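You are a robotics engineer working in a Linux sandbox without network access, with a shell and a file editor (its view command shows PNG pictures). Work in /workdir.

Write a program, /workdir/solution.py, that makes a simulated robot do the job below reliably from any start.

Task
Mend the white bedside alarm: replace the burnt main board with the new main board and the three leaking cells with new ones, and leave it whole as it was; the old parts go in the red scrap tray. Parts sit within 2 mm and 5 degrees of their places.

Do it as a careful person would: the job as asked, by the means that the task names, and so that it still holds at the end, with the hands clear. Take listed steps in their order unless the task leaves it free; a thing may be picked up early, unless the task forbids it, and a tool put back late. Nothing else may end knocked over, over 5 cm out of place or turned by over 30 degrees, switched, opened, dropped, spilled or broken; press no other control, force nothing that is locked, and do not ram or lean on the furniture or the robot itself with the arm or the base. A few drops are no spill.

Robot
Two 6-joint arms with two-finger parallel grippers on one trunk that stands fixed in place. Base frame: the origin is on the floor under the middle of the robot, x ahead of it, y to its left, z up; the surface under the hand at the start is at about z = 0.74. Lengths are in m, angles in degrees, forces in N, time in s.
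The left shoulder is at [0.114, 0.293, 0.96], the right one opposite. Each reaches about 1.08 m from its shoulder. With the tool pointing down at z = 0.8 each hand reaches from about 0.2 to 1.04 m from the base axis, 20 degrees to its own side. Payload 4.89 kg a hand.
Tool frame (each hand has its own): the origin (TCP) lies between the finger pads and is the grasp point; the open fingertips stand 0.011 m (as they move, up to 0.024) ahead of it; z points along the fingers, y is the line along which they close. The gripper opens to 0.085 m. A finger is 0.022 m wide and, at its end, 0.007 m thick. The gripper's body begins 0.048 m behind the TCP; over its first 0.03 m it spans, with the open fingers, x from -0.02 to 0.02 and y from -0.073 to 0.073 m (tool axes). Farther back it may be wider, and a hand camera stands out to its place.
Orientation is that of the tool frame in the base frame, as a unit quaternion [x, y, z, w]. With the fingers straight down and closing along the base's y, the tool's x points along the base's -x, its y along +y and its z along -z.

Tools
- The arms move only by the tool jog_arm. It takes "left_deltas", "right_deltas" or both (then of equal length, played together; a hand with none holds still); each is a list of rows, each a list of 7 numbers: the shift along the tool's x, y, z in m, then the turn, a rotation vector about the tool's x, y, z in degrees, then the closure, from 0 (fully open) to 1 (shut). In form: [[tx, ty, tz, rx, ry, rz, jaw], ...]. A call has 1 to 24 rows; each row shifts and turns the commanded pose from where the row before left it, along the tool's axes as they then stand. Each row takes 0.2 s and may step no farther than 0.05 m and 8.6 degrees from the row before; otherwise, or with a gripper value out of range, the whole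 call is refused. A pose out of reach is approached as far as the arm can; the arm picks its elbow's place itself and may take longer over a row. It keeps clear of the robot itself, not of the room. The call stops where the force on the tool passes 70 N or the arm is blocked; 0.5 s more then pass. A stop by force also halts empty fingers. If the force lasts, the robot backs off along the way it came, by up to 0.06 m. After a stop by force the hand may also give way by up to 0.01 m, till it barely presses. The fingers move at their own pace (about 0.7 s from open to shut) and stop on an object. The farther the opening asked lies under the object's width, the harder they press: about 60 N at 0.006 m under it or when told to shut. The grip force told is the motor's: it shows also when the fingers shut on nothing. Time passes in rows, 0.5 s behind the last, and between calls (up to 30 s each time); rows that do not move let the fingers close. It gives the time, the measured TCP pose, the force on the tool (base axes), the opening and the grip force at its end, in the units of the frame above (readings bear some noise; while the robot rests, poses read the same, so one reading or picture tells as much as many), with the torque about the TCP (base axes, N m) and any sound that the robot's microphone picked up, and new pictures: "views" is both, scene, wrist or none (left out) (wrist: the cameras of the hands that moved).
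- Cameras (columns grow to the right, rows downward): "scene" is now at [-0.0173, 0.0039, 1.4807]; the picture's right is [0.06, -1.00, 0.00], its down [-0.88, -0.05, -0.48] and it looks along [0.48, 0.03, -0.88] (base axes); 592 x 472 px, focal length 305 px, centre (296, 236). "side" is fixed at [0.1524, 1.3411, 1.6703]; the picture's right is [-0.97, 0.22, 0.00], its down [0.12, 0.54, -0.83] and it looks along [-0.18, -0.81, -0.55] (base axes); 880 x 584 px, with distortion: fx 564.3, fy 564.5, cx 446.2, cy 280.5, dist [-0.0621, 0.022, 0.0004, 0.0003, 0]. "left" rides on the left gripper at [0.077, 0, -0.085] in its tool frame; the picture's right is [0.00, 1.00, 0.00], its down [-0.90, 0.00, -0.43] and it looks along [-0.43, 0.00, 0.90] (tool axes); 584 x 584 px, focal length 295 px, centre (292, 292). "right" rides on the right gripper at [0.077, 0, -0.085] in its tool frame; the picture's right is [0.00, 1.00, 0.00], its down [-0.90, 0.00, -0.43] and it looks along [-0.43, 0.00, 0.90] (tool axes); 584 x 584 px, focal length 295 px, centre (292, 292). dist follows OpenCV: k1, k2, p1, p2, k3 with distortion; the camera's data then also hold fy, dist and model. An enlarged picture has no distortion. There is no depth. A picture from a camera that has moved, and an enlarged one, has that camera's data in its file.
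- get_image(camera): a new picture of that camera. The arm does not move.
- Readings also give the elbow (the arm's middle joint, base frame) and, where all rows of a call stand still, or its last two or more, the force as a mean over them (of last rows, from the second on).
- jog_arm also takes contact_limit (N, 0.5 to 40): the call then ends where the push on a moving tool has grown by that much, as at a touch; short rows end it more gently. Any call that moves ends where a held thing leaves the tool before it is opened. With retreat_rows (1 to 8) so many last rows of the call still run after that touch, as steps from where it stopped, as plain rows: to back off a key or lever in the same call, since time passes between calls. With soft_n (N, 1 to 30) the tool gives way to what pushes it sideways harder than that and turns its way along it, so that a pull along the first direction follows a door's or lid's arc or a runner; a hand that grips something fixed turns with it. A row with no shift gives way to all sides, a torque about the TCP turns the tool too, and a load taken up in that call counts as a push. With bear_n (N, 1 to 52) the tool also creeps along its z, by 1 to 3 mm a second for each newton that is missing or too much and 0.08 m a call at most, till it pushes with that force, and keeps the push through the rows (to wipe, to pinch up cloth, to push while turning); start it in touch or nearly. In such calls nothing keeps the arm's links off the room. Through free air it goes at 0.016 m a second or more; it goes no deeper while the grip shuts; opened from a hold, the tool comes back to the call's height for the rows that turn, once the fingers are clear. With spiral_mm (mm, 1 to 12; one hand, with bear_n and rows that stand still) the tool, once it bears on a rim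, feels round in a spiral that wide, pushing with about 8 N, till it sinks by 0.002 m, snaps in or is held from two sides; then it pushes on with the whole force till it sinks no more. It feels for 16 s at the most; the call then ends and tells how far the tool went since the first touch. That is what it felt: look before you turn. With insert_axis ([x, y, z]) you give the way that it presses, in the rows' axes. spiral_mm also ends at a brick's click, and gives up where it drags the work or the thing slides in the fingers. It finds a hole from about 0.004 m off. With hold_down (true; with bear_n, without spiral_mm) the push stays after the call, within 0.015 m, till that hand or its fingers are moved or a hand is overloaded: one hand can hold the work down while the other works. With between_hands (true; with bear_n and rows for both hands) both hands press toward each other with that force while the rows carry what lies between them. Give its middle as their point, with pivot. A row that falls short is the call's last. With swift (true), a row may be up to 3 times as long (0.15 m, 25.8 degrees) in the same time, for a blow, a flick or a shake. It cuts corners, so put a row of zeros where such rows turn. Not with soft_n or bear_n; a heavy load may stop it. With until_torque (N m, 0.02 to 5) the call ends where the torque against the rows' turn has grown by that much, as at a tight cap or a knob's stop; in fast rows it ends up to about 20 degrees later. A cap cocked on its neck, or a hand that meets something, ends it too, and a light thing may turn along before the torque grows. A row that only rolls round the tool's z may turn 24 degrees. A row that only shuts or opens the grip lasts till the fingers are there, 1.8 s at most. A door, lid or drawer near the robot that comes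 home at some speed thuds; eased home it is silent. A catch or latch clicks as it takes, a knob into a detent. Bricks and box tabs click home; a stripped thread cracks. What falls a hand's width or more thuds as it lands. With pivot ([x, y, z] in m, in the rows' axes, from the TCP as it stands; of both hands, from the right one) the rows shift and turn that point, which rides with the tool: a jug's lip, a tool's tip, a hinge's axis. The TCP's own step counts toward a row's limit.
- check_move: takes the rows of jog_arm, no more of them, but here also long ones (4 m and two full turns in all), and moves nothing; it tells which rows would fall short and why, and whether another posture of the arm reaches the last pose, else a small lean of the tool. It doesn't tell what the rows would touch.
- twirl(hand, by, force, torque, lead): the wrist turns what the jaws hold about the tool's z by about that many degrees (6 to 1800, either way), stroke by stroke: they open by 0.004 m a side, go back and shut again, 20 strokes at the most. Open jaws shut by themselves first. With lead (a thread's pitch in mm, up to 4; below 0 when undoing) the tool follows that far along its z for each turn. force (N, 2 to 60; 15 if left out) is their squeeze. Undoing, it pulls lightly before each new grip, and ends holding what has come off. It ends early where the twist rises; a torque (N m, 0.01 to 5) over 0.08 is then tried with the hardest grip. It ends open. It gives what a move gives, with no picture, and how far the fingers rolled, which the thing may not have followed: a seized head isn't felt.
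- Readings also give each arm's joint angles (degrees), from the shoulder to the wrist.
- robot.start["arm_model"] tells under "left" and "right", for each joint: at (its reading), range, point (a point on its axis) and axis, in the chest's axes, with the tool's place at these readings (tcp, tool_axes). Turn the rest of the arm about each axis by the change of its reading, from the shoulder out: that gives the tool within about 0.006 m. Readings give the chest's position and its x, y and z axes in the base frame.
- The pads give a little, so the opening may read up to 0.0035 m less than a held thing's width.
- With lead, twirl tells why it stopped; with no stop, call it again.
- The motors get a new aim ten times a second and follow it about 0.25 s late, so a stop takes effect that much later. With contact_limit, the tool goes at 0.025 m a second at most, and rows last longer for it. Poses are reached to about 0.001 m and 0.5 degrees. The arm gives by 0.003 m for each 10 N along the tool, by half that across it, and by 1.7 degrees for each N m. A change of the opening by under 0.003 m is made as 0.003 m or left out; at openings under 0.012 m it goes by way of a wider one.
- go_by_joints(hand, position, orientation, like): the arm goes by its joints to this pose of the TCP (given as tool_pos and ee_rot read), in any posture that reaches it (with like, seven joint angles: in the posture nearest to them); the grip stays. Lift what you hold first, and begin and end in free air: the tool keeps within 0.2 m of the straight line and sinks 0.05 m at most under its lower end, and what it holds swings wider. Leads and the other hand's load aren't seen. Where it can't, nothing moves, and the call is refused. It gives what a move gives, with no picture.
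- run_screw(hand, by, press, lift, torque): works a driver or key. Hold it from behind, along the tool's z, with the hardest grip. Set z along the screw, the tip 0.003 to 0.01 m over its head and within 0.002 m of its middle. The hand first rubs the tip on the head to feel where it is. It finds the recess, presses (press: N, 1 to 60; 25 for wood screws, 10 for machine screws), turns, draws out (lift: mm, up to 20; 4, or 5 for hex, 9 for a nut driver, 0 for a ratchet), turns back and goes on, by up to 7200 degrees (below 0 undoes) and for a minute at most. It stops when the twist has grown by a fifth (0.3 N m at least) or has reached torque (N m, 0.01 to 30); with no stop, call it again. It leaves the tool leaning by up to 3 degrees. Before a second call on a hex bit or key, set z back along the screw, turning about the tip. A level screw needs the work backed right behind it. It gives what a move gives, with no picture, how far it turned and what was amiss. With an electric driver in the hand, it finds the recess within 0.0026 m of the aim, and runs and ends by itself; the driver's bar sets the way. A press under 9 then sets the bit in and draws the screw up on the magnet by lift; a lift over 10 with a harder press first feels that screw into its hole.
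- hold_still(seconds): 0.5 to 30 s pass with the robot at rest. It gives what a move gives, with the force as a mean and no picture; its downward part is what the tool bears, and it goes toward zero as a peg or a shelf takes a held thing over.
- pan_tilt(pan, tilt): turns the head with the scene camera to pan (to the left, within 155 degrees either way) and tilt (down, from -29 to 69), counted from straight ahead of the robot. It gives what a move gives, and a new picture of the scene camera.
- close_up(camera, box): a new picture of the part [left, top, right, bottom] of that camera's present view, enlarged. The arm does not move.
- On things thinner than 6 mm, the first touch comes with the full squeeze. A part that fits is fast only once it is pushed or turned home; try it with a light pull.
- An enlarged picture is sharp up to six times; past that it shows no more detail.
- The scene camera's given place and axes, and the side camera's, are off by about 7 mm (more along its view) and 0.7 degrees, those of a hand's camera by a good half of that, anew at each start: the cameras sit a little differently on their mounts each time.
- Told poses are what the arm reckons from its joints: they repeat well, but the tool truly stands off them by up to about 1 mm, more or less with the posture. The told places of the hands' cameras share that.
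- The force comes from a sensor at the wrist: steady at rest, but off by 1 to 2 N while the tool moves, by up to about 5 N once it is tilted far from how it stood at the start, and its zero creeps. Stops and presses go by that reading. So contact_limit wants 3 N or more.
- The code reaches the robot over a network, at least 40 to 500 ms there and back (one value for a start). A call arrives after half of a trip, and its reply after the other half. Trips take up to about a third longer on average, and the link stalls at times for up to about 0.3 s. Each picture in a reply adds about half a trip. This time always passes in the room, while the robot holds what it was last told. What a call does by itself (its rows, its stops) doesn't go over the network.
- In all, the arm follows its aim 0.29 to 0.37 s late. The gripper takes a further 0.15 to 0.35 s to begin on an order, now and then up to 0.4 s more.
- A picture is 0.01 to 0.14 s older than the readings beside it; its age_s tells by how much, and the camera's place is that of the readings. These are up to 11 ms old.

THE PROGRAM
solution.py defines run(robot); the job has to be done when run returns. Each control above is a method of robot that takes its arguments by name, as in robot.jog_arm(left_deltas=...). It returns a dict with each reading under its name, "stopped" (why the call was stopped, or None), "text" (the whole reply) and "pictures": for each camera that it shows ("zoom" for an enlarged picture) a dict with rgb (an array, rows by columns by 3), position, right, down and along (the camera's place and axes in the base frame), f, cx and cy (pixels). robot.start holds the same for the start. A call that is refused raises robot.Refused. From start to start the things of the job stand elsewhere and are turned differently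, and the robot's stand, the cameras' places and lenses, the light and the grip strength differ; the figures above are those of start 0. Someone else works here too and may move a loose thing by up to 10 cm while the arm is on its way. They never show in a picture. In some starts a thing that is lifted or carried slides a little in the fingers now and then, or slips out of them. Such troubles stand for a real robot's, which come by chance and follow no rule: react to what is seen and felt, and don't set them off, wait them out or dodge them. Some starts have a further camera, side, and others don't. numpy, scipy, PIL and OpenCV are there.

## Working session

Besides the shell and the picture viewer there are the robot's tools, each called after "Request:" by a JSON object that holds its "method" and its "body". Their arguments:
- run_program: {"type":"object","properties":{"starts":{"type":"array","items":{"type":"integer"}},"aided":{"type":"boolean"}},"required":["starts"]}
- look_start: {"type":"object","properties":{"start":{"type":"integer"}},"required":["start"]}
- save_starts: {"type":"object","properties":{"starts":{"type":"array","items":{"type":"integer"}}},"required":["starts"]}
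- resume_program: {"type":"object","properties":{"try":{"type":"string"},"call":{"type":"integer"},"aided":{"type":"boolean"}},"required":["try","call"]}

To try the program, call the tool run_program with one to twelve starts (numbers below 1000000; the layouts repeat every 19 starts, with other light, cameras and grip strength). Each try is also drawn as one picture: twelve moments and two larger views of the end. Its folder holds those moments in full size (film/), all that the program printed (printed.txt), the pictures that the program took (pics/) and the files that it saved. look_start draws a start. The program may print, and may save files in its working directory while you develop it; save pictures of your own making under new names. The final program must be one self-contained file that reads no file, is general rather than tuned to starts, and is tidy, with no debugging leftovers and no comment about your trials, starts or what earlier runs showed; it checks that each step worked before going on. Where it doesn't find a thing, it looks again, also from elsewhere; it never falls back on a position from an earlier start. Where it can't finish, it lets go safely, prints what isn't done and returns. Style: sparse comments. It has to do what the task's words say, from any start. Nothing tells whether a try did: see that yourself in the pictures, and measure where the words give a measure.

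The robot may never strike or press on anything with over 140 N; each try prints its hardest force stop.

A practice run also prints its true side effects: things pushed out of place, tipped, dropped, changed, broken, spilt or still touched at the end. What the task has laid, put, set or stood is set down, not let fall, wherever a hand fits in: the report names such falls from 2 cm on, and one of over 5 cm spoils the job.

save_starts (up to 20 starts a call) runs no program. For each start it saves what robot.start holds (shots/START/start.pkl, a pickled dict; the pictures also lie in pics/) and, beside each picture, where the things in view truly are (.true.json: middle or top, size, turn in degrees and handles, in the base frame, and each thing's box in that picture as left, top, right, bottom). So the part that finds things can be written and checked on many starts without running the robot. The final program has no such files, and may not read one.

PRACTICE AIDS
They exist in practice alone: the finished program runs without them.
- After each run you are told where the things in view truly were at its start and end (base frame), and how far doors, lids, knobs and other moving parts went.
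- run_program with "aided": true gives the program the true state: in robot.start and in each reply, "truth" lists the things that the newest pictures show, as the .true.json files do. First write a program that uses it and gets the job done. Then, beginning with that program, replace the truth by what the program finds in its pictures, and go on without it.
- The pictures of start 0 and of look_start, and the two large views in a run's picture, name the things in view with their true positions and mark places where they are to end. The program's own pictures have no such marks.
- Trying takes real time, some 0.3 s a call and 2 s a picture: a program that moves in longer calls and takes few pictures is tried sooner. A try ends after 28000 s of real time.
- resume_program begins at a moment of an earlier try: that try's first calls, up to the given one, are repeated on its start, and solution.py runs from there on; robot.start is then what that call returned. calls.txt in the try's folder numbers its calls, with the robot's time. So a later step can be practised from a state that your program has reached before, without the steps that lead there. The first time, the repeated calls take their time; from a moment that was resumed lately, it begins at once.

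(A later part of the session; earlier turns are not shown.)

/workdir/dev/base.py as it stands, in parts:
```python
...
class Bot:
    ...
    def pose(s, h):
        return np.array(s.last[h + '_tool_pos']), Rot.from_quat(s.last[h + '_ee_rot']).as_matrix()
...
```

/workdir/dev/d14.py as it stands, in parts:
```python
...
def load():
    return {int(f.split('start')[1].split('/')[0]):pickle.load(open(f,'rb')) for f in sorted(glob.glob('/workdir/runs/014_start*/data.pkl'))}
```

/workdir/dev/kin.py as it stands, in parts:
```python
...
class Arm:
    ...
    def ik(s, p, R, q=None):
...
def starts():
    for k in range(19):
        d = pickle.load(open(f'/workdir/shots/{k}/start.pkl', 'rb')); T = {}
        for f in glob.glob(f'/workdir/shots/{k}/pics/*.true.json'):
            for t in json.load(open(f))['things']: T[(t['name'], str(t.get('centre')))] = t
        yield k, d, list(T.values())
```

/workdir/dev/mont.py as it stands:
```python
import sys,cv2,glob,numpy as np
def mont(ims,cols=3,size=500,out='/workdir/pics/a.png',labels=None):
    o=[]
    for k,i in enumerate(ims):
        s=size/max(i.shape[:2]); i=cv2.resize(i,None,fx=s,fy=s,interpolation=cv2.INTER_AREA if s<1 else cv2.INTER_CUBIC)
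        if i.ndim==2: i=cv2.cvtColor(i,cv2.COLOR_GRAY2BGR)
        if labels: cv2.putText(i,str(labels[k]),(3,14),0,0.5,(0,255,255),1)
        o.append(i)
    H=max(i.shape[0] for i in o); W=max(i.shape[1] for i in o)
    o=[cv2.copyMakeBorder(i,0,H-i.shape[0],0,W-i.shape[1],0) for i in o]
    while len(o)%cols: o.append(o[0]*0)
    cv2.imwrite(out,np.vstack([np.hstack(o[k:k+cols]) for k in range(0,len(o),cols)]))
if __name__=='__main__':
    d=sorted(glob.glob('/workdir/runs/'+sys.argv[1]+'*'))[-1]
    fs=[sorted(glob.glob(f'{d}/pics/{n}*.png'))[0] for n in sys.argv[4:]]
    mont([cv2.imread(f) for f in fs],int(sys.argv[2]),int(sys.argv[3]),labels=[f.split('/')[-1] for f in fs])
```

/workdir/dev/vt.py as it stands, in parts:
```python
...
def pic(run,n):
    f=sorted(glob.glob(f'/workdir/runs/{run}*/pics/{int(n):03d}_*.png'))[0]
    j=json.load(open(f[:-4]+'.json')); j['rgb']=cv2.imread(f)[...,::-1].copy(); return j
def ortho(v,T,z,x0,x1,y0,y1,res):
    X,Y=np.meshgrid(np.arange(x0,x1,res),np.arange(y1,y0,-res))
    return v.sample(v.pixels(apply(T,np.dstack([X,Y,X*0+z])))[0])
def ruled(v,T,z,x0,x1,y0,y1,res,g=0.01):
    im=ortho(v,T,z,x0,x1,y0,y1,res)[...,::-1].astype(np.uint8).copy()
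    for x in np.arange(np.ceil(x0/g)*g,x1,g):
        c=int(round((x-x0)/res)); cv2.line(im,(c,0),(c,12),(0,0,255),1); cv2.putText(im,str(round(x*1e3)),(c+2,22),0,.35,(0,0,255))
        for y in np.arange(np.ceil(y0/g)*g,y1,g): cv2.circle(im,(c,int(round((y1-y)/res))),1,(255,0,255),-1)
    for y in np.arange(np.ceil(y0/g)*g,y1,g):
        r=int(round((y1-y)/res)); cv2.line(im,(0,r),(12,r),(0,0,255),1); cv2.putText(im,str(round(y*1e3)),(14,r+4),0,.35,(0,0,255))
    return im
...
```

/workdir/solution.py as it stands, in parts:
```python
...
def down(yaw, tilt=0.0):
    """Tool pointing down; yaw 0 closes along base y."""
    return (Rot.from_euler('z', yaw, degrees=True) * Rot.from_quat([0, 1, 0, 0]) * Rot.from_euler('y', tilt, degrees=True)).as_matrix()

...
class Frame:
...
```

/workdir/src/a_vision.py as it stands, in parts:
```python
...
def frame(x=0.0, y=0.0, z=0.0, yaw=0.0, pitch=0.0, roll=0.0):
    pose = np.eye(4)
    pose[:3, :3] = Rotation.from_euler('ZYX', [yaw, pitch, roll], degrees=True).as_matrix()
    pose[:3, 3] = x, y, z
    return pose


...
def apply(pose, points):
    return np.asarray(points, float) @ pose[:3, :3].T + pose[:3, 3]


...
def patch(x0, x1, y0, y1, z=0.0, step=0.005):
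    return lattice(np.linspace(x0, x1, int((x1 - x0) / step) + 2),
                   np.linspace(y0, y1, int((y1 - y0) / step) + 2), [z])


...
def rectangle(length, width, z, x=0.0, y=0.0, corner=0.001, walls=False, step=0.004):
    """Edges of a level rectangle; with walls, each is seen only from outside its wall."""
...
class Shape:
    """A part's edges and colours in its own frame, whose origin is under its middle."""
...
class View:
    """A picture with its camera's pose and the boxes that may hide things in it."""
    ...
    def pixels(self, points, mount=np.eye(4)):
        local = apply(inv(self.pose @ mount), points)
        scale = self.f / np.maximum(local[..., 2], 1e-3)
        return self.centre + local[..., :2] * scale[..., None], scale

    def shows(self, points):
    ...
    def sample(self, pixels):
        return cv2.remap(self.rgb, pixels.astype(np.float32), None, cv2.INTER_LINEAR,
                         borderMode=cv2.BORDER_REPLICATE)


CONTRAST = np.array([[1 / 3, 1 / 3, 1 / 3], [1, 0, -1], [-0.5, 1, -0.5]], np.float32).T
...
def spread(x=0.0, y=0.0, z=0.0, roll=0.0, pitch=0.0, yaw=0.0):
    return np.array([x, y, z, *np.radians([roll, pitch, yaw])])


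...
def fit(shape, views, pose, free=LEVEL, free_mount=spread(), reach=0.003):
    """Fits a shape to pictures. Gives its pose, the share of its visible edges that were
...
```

View /workdir/pics/a.png

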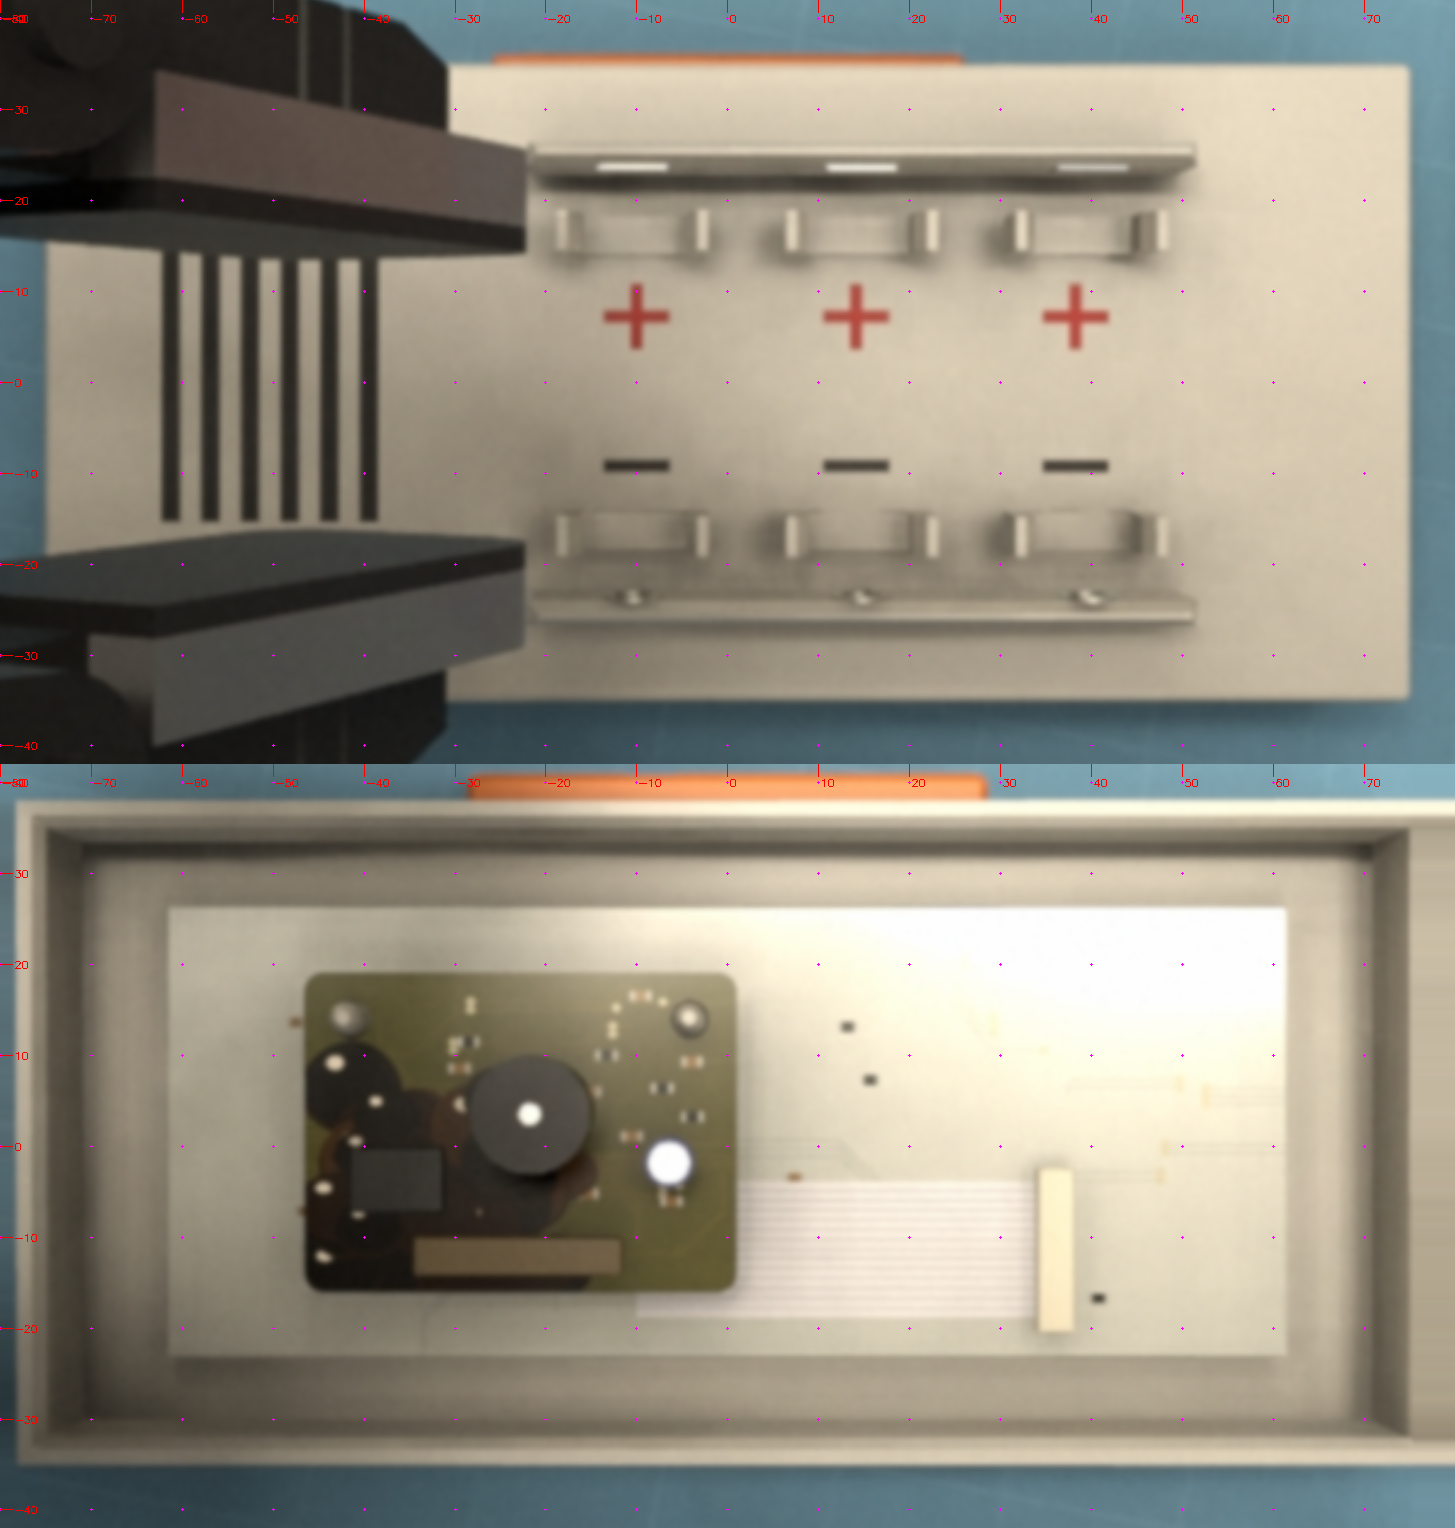

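```bash
cd /workdir/dev && cat > t2.py <<'E'
from vt import *
FULL=spread(.02,.02,.01,1,1,10)
v=View(pic('009',151)); C=Shape((.15,.07,.016),[rectangle(.15,.07,.016)[:-17]])
P2=np.load('P2.npy')@frame(-0.000,.0016,-.0075)
P2,q,_=fit(C,[v],P2,spread(.02,.02,.01,.3,.3,10),reach=.001); print(q,P2[:3,3], apply(inv(P2),v.pose[:3,3]))
a=ruled(v,P2,.016,-.08,.08,-.042,.042,.00011)
v=View(pic('009',158)); B=Shape((.046,.034,.01),[rectangle(.046,.034,.0016,corner=.002)])
P=frame(.34,.033,.759,-90); P,q,_=fit(B,[v],P,spread(.02,.02,.01,.3,.3,10),reach=.008); print(q,P[:3,3],apply(inv(P),v.pose[:3,3]))
b=ruled(v,P,.0016,-.03,.03,-.022,.022,.00008,.005)
b=cv2.copyMakeBorder(b,0,0,0,a.shape[1]-b.shape[1],0)
cv2.imwrite('/workdir/pics/a.png',np.vstack([a,b]))
E
python3 t2.py
```

```text
0.978021978021978 [0.3903772  0.16932891 0.74054299] [-0.00194422  0.00238034  0.19925249]
1.0 [0.33733811 0.03410767 0.76549317] [0.00080695 0.00047582 0.14410679]
```

View /workdir/pics/a.png

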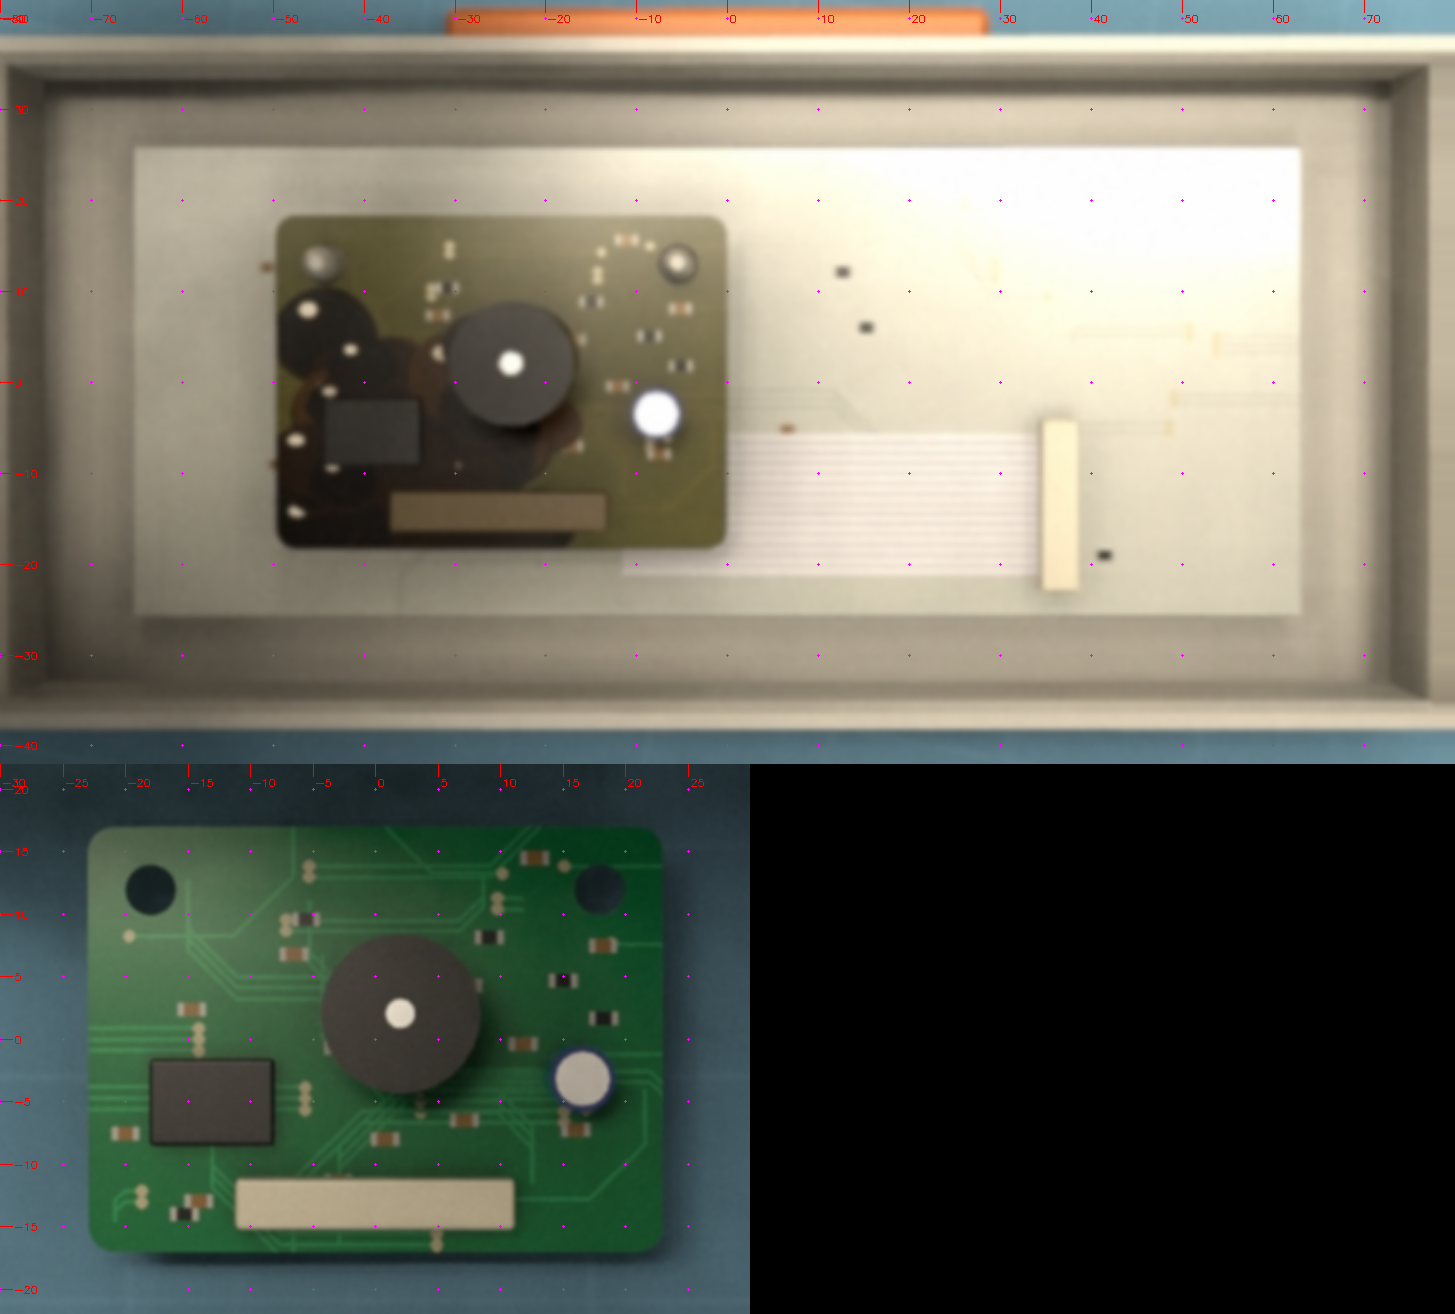

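```bash
cd /workdir/dev && cat > t2.py <<'E'
from vt import *
v=View(pic('009',151)); C=Shape((.15,.07,.016),[rectangle(.15,.07,.016)[:-17]])
P2=np.load('P2.npy')@frame(-0.000,.0016,.0075)
P2,q,_=fit(C,[v],P2,spread(.02,.02,.01,.3,.3,10),reach=.0009); print(q,P2[:3,3], apply(inv(P2),v.pose[:3,3]))
a=ruled(v,P2,.016,-.08,.08,-.042,.042,.00011)
cv2.imwrite('/workdir/pics/a.png',a)
def edges(im,ax,lo,res,sign=1):
    pr=im.mean(ax); g=norm(np.gradient(pr,axis=0)@CONTRAST,axis=1); return [(round(lo+sign*i*res,2),round(float(g[i]),1)) for i in range(8,len(g)-8) if g[i]==g[i-8:i+9].max() and g[i]>.5]
print('v',edges(ortho(v,P2,.016,.012,.022,-.042,.042,.00005),1,42,.05,-1))
print('u',edges(ortho(v,P2,.016,-.08,.075,.018,.022,.00005),0,-80,.05))
print('u',edges(ortho(v,P2,.016,-.08,.075,-.012,-.008,.00005),0,-80,.05))
print('v',edges(ortho(v,P2,.016,.034,.036,-.042,.042,.00005),1,42,.05,-1))
E
python3 t2.py; python3 - <<'E'
import sys; sys.path.insert(0,'/workdir/dev')
from vt import *
import glob
fs=[f for f in sorted(glob.glob('/workdir/runs/00[2-5]_start0/pics/*zoom.png'))]
print(len(fs),[f.split('runs/')[1].replace('_start0/pics','') for f in fs])
E
```

```text
1.0 [0.39036085 0.17041361 0.75571086] [-0.00055873  0.00233841  0.18408715]
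v [(37.9, 11.3), (36.8, 3.1), (34.85, 7.6), (33.25, 5.3), (32.0, 3.5), (30.55, 2.7), (29.0, 4.7), (23.75, 6.4), (11.8, 1.1), (10.55, 1.0), (5.95, 1.3), (4.95, 1.2), (-5.2, 2.1), (-6.3, 0.9), (-7.0, 1.0), (-8.3, 0.9), (-9.1, 0.9), (-10.1, 0.9), (-11.1, 1.1), (-12.05, 1.0), (-13.05, 0.9), (-13.55, 0.9), (-14.05, 1.0), (-15.2, 0.9), (-16.2, 1.1), (-16.7, 1.0), (-17.15, 1.0), (-17.7, 1.0), (-18.2, 0.8), (-19.5, 2.6), (-23.45, 3.9), (-30.1, 1.7), (-32.1, 2.9), (-33.4, 2.0), (-34.9, 8.8), (-36.4, 0.6)]
u [(-74.95, 6.7), (-73.5, 3.5), (-71.85, 3.3), (-67.9, 1.6), (-66.65, 1.2), (-58.95, 3.7), (58.85, 5.0), (64.3, 1.3), (66.2, 1.4), (67.9, 2.1), (69.35, 0.7), (71.75, 5.4)]
u [(-75.0, 5.0), (-73.3, 2.8), (-71.65, 2.7), (-67.65, 0.9), (-66.4, 1.1), (-59.0, 1.9), (-44.6, 6.0), (-39.65, 1.5), (-38.4, 1.3), (-32.95, 0.8), (-26.65, 0.6), (-25.95, 0.6), (0.75, 6.1), (2.55, 0.9), (3.85, 0.6), (31.0, 0.9), (32.75, 4.5), (36.35, 2.9), (58.8, 1.9), (64.45, 1.2), (65.85, 1.6), (67.65, 2.1), (71.75, 3.5)]
v [(35.0, 8.2), (33.3, 5.0), (32.0, 3.3), (30.45, 2.5), (29.0, 5.4), (24.9, 0.5), (23.65, 5.7), (-2.9, 0.8), (-3.9, 2.6), (-20.9, 4.2), (-23.55, 3.6), (-30.15, 2.0), (-32.1, 3.4), (-33.4, 1.6), (-34.9, 9.1), (-36.7, 0.7)]
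17 ['002/002_zoom.png', '002/003_zoom.png', '002/004_zoom.png', '002/005_zoom.png', '002/006_zoom.png', '002/010_zoom.png', '002/013_zoom.png', '002/017_zoom.png', '002/021_zoom.png', '002/024_zoom.png', '003/055_zoom.png', '003/057_zoom.png', '004/026_zoom.png', '005/036_zoom.png', '005/040_zoom.png', '005/042_zoom.png', '005/043_zoom.png']
```

View /workdir/pics/a.png

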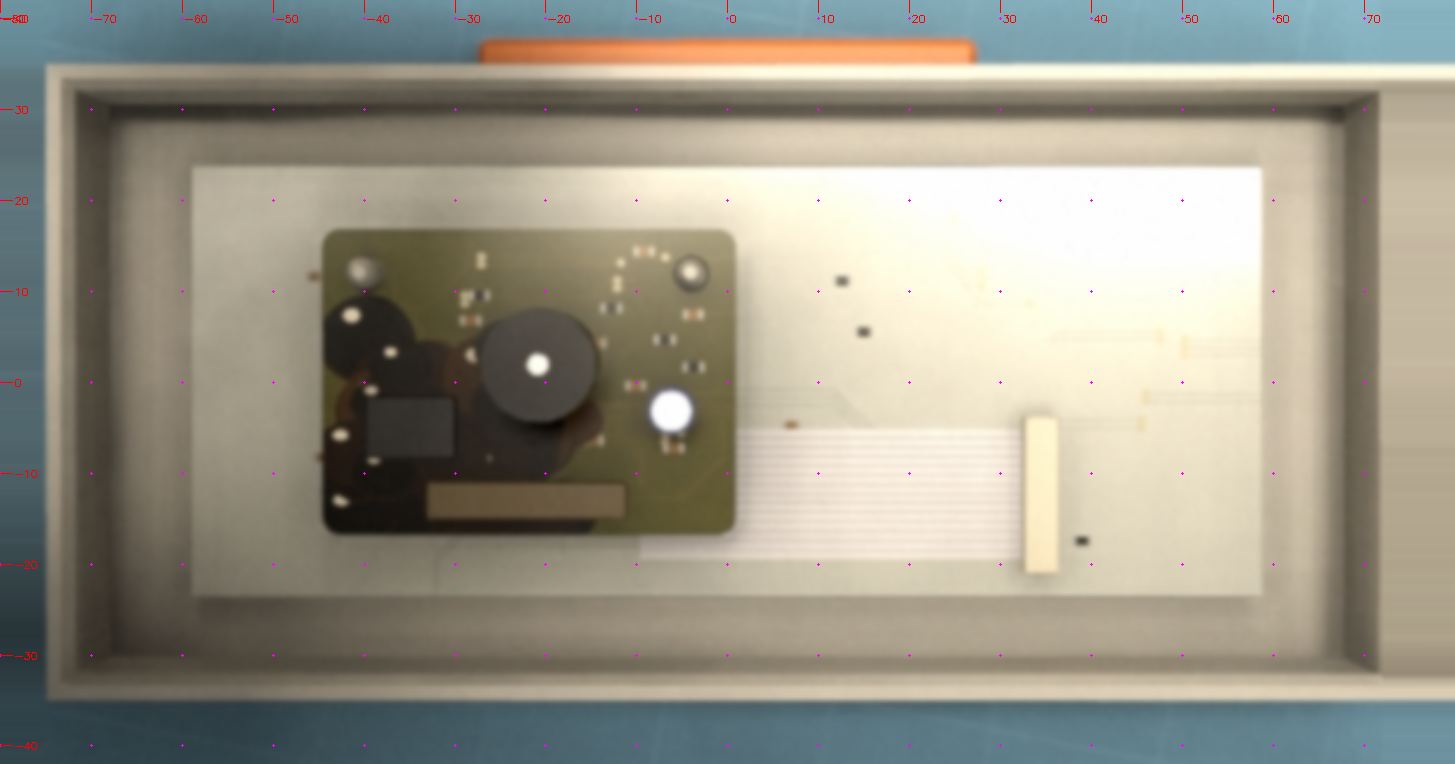

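```bash
cd /workdir/dev && python3 -c "
from kin import *
w=lambda a:(a+180)%360-180
for k,d,T in starts():
    g=lambda n:[t for t in T if n in t['name']]
    c=g('back shell')[0]; nb=g('new main')[0]; m=g('project')[0]
    A=Arm(d,'left'); C=Frame(*c['centre'][:2],c['yaw']); e=[]
    for R,pp in ((down(C.yaw+180,60),C(-0.064,0,0.772)),(down(C.yaw,-27),C(-0.088,0,0.771)),(down(C.yaw+180,0),C(-0.03,0,0.87))):
        q=A.ik(pp,R); e.append((round(q[2]),round(w(q[4])),round(w(q[5]))))
    B=Frame(*nb['centre'][:2],nb['yaw'])
    cells=[np.array(t['centre']) for t in g('new cell')]
    print(k,e,'near board',[(B.R.T@(x-B.o))[:2].round(3).tolist() for x in cells if np.linalg.norm((x-B.o)[:2])<.06],'near clock',[(C.R.T@(x-C.o))[:2].round(3).tolist() for x in cells if np.linalg.norm((x-C.o)[:2])<.13],'board in clock',(C.R.T@(B.o-C.o))[:2].round(2), len(cells))
print(A.rng)
print([t for t in T if 'leaf' in t['name'] or 'project' in t['name'] or 'instr' in t['name']], {t['name'] for t in T})
"; grep -h -i "truth\|side eff\|hardest" ../runs/011_start0/printed.txt | tail -3 | cut -c1-300; sed -n 1,200p ../runs/011_start0/solution.py | tail -62
```

```text
0 [(158, 37, 51), (157, 63, -96), (136, 90, 115)] near board [[0.028, 0.051]] near clock [] board in clock [ 0.13 -0.08] 3
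1 [(110, 57, 22), (122, 72, -139), (129, 90, 61)] near board [] near clock [] board in clock [0.18 0.07] 3
2 [(172, 30, 87), (167, 66, -61), (136, 90, 142)] near board [] near clock [] board in clock [ 0.16 -0.15] 3
3 [(107, 47, 32), (116, 67, -125), (117, 90, 75)] near board [] near clock [] board in clock [0.13 0.07] 3
4 [(164, 30, 81), (158, 64, -74), (132, 90, 131)] near board [[0.012, 0.049]] near clock [] board in clock [ 0.13 -0.02] 3
5 [(143, 40, 43), (146, 64, -108), (133, 90, 101)] near board [] near clock [] board in clock [ 0.22 -0.03] 3
6 [(115, 37, 51), (119, 64, -106), (110, 90, 94)] near board [] near clock [[0.043, -0.092]] board in clock [ 0.21 -0.11] 3
7 [(153, 31, 73), (149, 63, -84), (127, 90, 120)] near board [] near clock [] board in clock [ 0.14 -0.17] 3
8 [(161, 30, 96), (156, 65, -67), (129, 90, 135)] near board [] near clock [[0.1, 0.08]] board in clock [ 0.16 -0.09] 3
9 [(133, 36, 52), (135, 64, -103), (122, 90, 101)] near board [] near clock [] board in clock [0.17 0.03] 3
10 [(104, 50, 29), (114, 68, -129), (117, 90, 71)] near board [] near clock [] board in clock [0.11 0.07] 3
11 [(110, 46, 34), (118, 67, -122), (118, 90, 79)] near board [] near clock [] board in clock [ 0.24 -0.06] 3
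12 [(115, 59, 21), (127, 72, -140), (132, 90, 61)] near board [] near clock [] board in clock [0.19 0.12] 3
13 [(144, 30, 96), (140, 64, -73), (117, 90, 125)] near board [] near clock [] board in clock [ 0.16 -0.23] 3
14 [(128, 50, 28), (136, 68, -127), (134, 90, 79)] near board [] near clock [] board in clock [ 0.26 -0.07] 3
15 [(90, 42, 40), (98, 66, -118), (98, 90, 80)] near board [[-0.026, 0.053]] near clock [] board in clock [ 0.26 -0.1 ] 3
16 [(167, 31, 73), (161, 64, -77), (134, 90, 130)] near board [] near clock [] board in clock [ 0.12 -0.11] 3
17 [(113, 41, 41), (119, 65, -115), (114, 90, 86)] near board [] near clock [] board in clock [ 0.17 -0.11] 3
18 [(121, 48, 31), (129, 67, -124), (127, 90, 79)] near board [] near clock [] board in clock [0.12 0.04] 3
[[-170.  170.]
 [ -95.  112.]
 [   2.  164.]
 [ -66.  273.]
 [-170.  170.]
 [-175.  175.]]
[{'name': 'leaflet', 'centre': [0.877, 0.097, 0.873], 'size': [0.42, 0.193, 0.265], 'yaw': -93.0, 'tilt': 0, 'foot_top_z': [0.74, 1.005], 'box': [0, 393, 215, 584]}, {'name': 'project board', 'centre': [0.56, 0.232, 0.75], 'size': [0.64, 0.32, 0.02], 'yaw': -93.0, 'tilt': 0, 'foot_top_z': [0.74, 0.76], 'box': [0, 168, 364, 379]}] {'folded grey t-shirt', 'battery bay lid', 'red scrap tray', 'banana plug', 'project board', 'clock back shell', 'new main board', 'scrap tray', 'leaflet', 'clock front case', 'new cell'}
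  TRUTH [('clock front case', [0.393, 0.177, 0.759], -79.0, 0), ('new main board', [0.387, 0.198, 0.767], -79.0, 0), ('clock back shell', [0.392, 0.177, 0.774], -80.0, 0), ('new cell', [0.394, 0.163, 0.784], -79.0, 0), ('new cell', [0.265, -0.076, 0.756], 31.0, 1), ('new cell', [0.348, -0.213, 0.745
  TRUTH [('clock front case', [0.396, 0.177, 0.759], -79.0, 0), ('new main board', [0.39, 0.198, 0.767], -79.0, 0), ('clock back shell', [0.394, 0.176, 0.774], -80.0, 0), ('new cell', [0.396, 0.163, 0.784], -79.0, 0), ('new cell', [0.265, -0.076, 0.756], 31.0, 1), ('new cell', [0.401, 0.139, 0.784],
  TRUTH [('clock front case', [0.393, 0.178, 0.759], -79.0, 0), ('new main board', [0.387, 0.199, 0.767], -78.0, 0), ('clock back shell', [0.392, 0.177, 0.774], -79.0, 0), ('new cell', [0.394, 0.164, 0.784], -78.0, 0), ('new cell', [0.265, -0.076, 0.756], 31.0, 1), ('new cell', [0.399, 0.14, 0.784],
def tr(robot, cam='side'):
    r = robot.get_image(camera=cam)
    print('  TRUTH', [(t['name'], t.get('centre'), t.get('yaw'), t.get('tilt')) for t in r['truth'] if any(k in t['name'] for k in ('cell', 'clock', 'main', 'lid'))])
    return r
def look(b, h, c, R, dist=0.13, zoom=None):
    ax = R @ np.array([-0.43, 0, 0.9])
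    b.move(h, c - ax * dist - R @ np.array([0.077, 0, -0.085]), R, views='wrist')
    if zoom: b.r.close_up(camera=h, box=zoom)
def goto(b, h, p, R, n=2, **k):
    b.move(h, p, R, **k)
    for i in range(n):
        q, Q = b.pose(h)
        if np.linalg.norm(q - p) < 0.0003: break
        b.move(h, p, R)
def steps(b, h, d, n, tag, stop=30):
    for i in range(n):
        p, R = b.pose(h); j = b.jaw[h]
        b.call('jog_arm', **{h + '_deltas': [[*map(float, R.T @ [0, 0, d]), 0, 0, 0, j]] + [[0, 0, 0, 0, 0, 0, j]] * 2}); b.show(h, tag)
        if abs(b.last[h + '_force'][2]) > stop: break
def brief(b, h, d, n, tag, stop=30):
    out = []
    for i in range(n):
        p, R = b.pose(h); j = b.jaw[h]
        l = b.call('jog_arm', **{h + '_deltas': [[*map(float, R.T @ [0, 0, d]), 0, 0, 0, j]] + [[0, 0, 0, 0, 0, 0, j]] * 2})
        out.append(f"{l[h+'_tool_pos'][2]:.4f}:{l[h+'_force']}" + (' ' + l['text'].split('heard:')[1].split('\n')[0] if 'heard' in l['text'] else ''))
        if abs(b.last[h + '_force'][2]) > stop: break
    print(tag, ' | '.join(out))
def run(robot):
    b = Bot(robot); b.jaw = {'left': 0.3, 'right': jawof(0.025)}
    b.move('right', jaw=jawof(0.042)); p, R = b.pose('right'); b.move('right', p + [0, -0.01, 0.08], R)
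    b.move('left', jaw=0.0); p, R = b.pose('left'); b.move('left', p + [0, 0.02, 0.1], R); b.move('left', [0.45, 0.5, 1.0], down(0))
    C = Frame(0.391, 0.1757, -79); RR = down(C.yaw + 180)
    S = Frame(0.508, 0.281, -77); RS = down(S.yaw + 180)
    z = 0.7675 + tip(0.07)
    b.move('right', S(0, 0, 0.84), RS, jaw=0); goto(b, 'right', S(0, 0, z - 0.01), RS, step=0.015)
    b.move('right', jaw=0.3); b.move('right', S(0, 0, 0.83), RS); b.move('right', C(0, 0, 0.83), RR); goto(b, 'right', C(0, 0, z + 0.009), RR)
    robot.close_up(camera='right', box=[142, 150, 442, 450])
    brief(b, 'right', -0.0015, 16, 'shell'); tr(robot, 'right')
    b.move('right', jaw=0); b.move('right', C(0, 0, 0.84), RR, jaw=0)
    R = down(C.yaw + 90)
    for (x, y, zc, yaw), u, err in (((0.391, 0.005, 0.756, -144), 0.014, 0), ((0.348, -0.213, 0.745, 40), 0.038, 0.0012)):
        RC = down(yaw + 90); pc = np.array([x, y, zc - 0.0043 + 0.0242])
        b.move('right', pc + [0, 0, 0.07], RC, jaw=jawof(0.02)); goto(b, 'right', pc, RC, step=0.015)
        b.move('right', jaw=1); b.move('right', pc + [0, 0, 0.07], RC); robot.close_up(camera='right', box=[222, 280, 362, 420])
        b.move('right', C(u, err, 0.84), R); goto(b, 'right', C(u, err, 0.7839 - 0.0043 + 0.0242 + 0.011), R)
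        brief(b, 'right', -0.0015, 16, 'cell'); tr(robot, 'right')
        b.move('right', jaw=jawof(0.016)); b.move('right', C(u, 0, 0.84), R)
    L = Frame(0.299, 0.119, -79)
    b.move('right', L(0, 0, 0.84), RR, jaw=0.15); goto(b, 'right', L(0, 0, 0.775), RR, step=0.015); b.move('right', jaw=0.45)
    b.move('right', L(0, 0, 0.84), RR); robot.close_up(camera='right', box=[142, 150, 442, 450])
    b.move('right', C(0.014, 0, 0.84), RR); goto(b, 'right', C(0.014, 0, 0.815), RR)
    brief(b, 'right', -0.0015, 18, 'lid'); tr(robot, 'right')
    b.move('right', jaw=0.15); b.move('right', C(0, 0, 0.9), RR)
    sc = robot.start['pictures'].get('scene') or robot.get_image(camera='scene')['pictures']['scene']
    import pickle; out = []
    for yaw, jaw in ((90, 0), (0, 0), (0, 0.8)):
        b.move('right', [0.5, -0.05, 0.98], down(yaw), jaw=jaw)
        b.move('left', [0.3, 0.3, 1.0], down(0))
        z_ = np.array([0.25, -0.35, 0.0]); z_ /= np.linalg.norm(z_)
        r = robot.close_up(camera='scene', box=[240, 0, 420, 150]); out.append((r['pictures']['zoom'], b.pose('right')))
        r = robot.close_up(camera='side', box=[60, 60, 260, 260]); out.append((r['pictures']['zoom'], b.pose('right')))
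    pickle.dump(out, open('grip.pkl', 'wb'))
```

```bash
cd /workdir/dev && cat > t3.py <<'E'
from vt import *
from kin import starts
def tint(v,P):
    P=P[v.shows(P)]
    if len(P)<3: return None
    c=np.log(v.sample(v.pixels(P)[0][None])[0]+8); return np.r_[np.median(c[:,[0,2]]-c[:,1:2],0),np.median(c.mean(1))].round(2)
for k,d,T in starts():
    g=lambda n:[t for t in T if n in t['name']][0]
    m=g('project'); M=frame(*m['centre'][:2],.751,m['yaw']); t=g('tray'); c=g('back shell'); l=g('bay lid')
    out=[]
    for cam in ('scene','right'):
        v=View(d['pictures'][cam])
        out+=[cam,tint(v,apply(M,patch(-.28,.28,-.14,.14,0,.02))),tint(v,apply(M,patch(-.3,.3,.175,.2,-.011,.02))),tint(v,apply(frame(*t['top'],t['yaw']),patch(-.05,.05,-.03,.03))),tint(v,apply(frame(*l['centre'],l['yaw']),patch(-.015,.015,-.01,.01,.007)))]
    print(k,*[o if isinstance(o,str) or o is None else ' '.join('%5.2f'%x for x in o)+' |' for o in out])
E
python3 t3.py
```

```text
0 scene -0.24  0.09  5.05 |  0.08 -0.13  5.38 |  0.78 -0.14  4.64 |  0.04  0.00  4.78 | right -0.26  0.07  4.89 |  0.08 -0.15  5.32 |  0.76 -0.16  4.58 |  0.01  0.01  4.53 |
1 scene -0.41  0.24  4.91 | -0.05  0.02  5.13 |  0.71  0.01  4.47 | -0.11  0.16  4.64 | right -0.26  0.19  4.72 |  0.07 -0.03  5.08 |  0.88 -0.05  4.41 | None
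2 scene -0.22  0.08  4.98 |  0.12 -0.15  5.29 |  0.92 -0.18  4.52 |  0.06 -0.02  4.69 | right -0.24  0.11  4.61 |  0.10 -0.13  5.00 |  0.78 -0.13  4.33 |  0.03  0.03  4.20 |
3 scene -0.26  0.08  5.15 |  0.04 -0.12  5.39 |  0.76 -0.16  4.87 | -0.00  0.00  4.89 | right -0.29  0.10  5.06 |  0.04 -0.13  5.32 |  0.60 -0.12  4.98 | -0.02  0.02  4.69 |
4 scene -0.32  0.13  4.89 |  0.04 -0.10  5.24 |  0.75 -0.11  4.66 | -0.02  0.02  4.61 | right -0.32  0.14  4.77 |  0.03 -0.10  5.14 |  0.70 -0.10  4.62 | -0.04  0.06  4.29 |
5 scene -0.29  0.10  4.96 |  0.05 -0.12  5.30 |  0.80 -0.14  4.52 | -0.00  0.01  4.72 | right -0.27  0.09  4.73 |  0.08 -0.14  5.18 |  0.73 -0.14  4.47 |  0.00  0.02  4.41 |
6 scene -0.33  0.20  5.02 |  0.02 -0.02  5.23 |  0.74 -0.03  4.67 | -0.05  0.13  4.75 | right -0.11  0.15  4.60 |  0.01 -0.02  5.07 |  0.76 -0.02  4.47 | -0.07  0.14  4.41 |
7 scene -0.31  0.14  4.95 |  0.04 -0.08  5.28 |  0.83 -0.10  4.54 | -0.03  0.07  4.66 | right -0.34  0.14  4.61 |  0.00 -0.09  5.09 |  0.65 -0.08  4.44 | -0.06  0.06  4.41 |
8 scene -0.35  0.18  4.84 | -0.00 -0.04  5.17 |  0.70 -0.04  4.63 | -0.07  0.10  4.57 | right -0.37  0.20  4.64 | -0.01 -0.04  5.00 |  0.59 -0.01  4.54 | -0.09  0.13  4.20 |
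9 scene -0.37  0.19  4.78 | -0.02 -0.03  5.05 |  0.69 -0.03  4.49 | -0.08  0.11  4.58 | right -0.37  0.18  4.66 | -0.02 -0.05  4.87 |  0.70 -0.05  4.35 | None
10 scene -0.30  0.14  5.08 |  0.02 -0.08  5.40 |  0.82 -0.12  4.82 | -0.03  0.05  4.83 | right -0.26  0.10  4.91 |  0.08 -0.12  5.20 |  0.71 -0.12  4.75 |  0.01  0.03  4.49 |
11 scene -0.30  0.11  4.79 |  0.06 -0.12  5.09 |  0.85 -0.14  4.34 | -0.01  0.03  4.47 | right -0.30  0.16  4.65 |  0.05 -0.08  5.02 |  0.72 -0.07  4.39 | -0.03  0.09  4.34 |
12 scene -0.33  0.15  4.91 |  0.02 -0.08  5.24 |  0.89 -0.11  4.40 | -0.04  0.06  4.63 | right -0.30  0.10  4.54 |  0.05 -0.13  4.96 |  0.66 -0.12  4.34 | -0.03  0.04  4.19 |
13 scene -0.32  0.13  4.95 |  0.02 -0.09  5.20 |  0.78 -0.11  4.45 | -0.05  0.06  4.61 | right -0.35  0.15  5.12 | -0.02 -0.07  5.45 |  0.68 -0.07  4.81 | -0.09  0.09  4.86 |
14 scene -0.36  0.15  4.87 | -0.01 -0.08  5.16 |  0.71 -0.08  4.41 | -0.07  0.07  4.54 | right -0.28  0.06  4.79 |  0.06 -0.17  5.16 |  0.73 -0.17  4.53 | None
15 scene -0.23  0.10  5.03 |  0.10 -0.11  5.25 |  0.90 -0.15  4.68 |  0.04  0.03  4.68 | right -0.29  0.12  4.63 |  0.06 -0.11  5.02 |  0.68 -0.10  4.60 | -0.01  0.06  4.33 |
16 scene -0.28  0.17  4.93 |  0.05 -0.06  5.23 |  0.79 -0.06  4.56 | -0.01  0.09  4.64 | right -0.34  0.19  4.85 |  0.01 -0.03  5.22 |  0.58 -0.01  4.76 | -0.07  0.13  4.49 |
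17 scene -0.31  0.05  5.40 |  0.00 -0.00  5.57 |  0.54 -0.07  5.18 | -0.10  0.06  5.18 | right -0.33  0.19  4.71 |  0.02 -0.04  5.09 |  0.62 -0.02  4.64 | -0.05  0.12  4.47 |
18 scene -0.26  0.12  5.20 |  0.05 -0.10  5.42 |  0.96 -0.17  4.77 |  0.01  0.04  4.85 | right -0.29  0.13  4.87 |  0.05 -0.10  5.16 |  0.95 -0.15  4.53 | None
```

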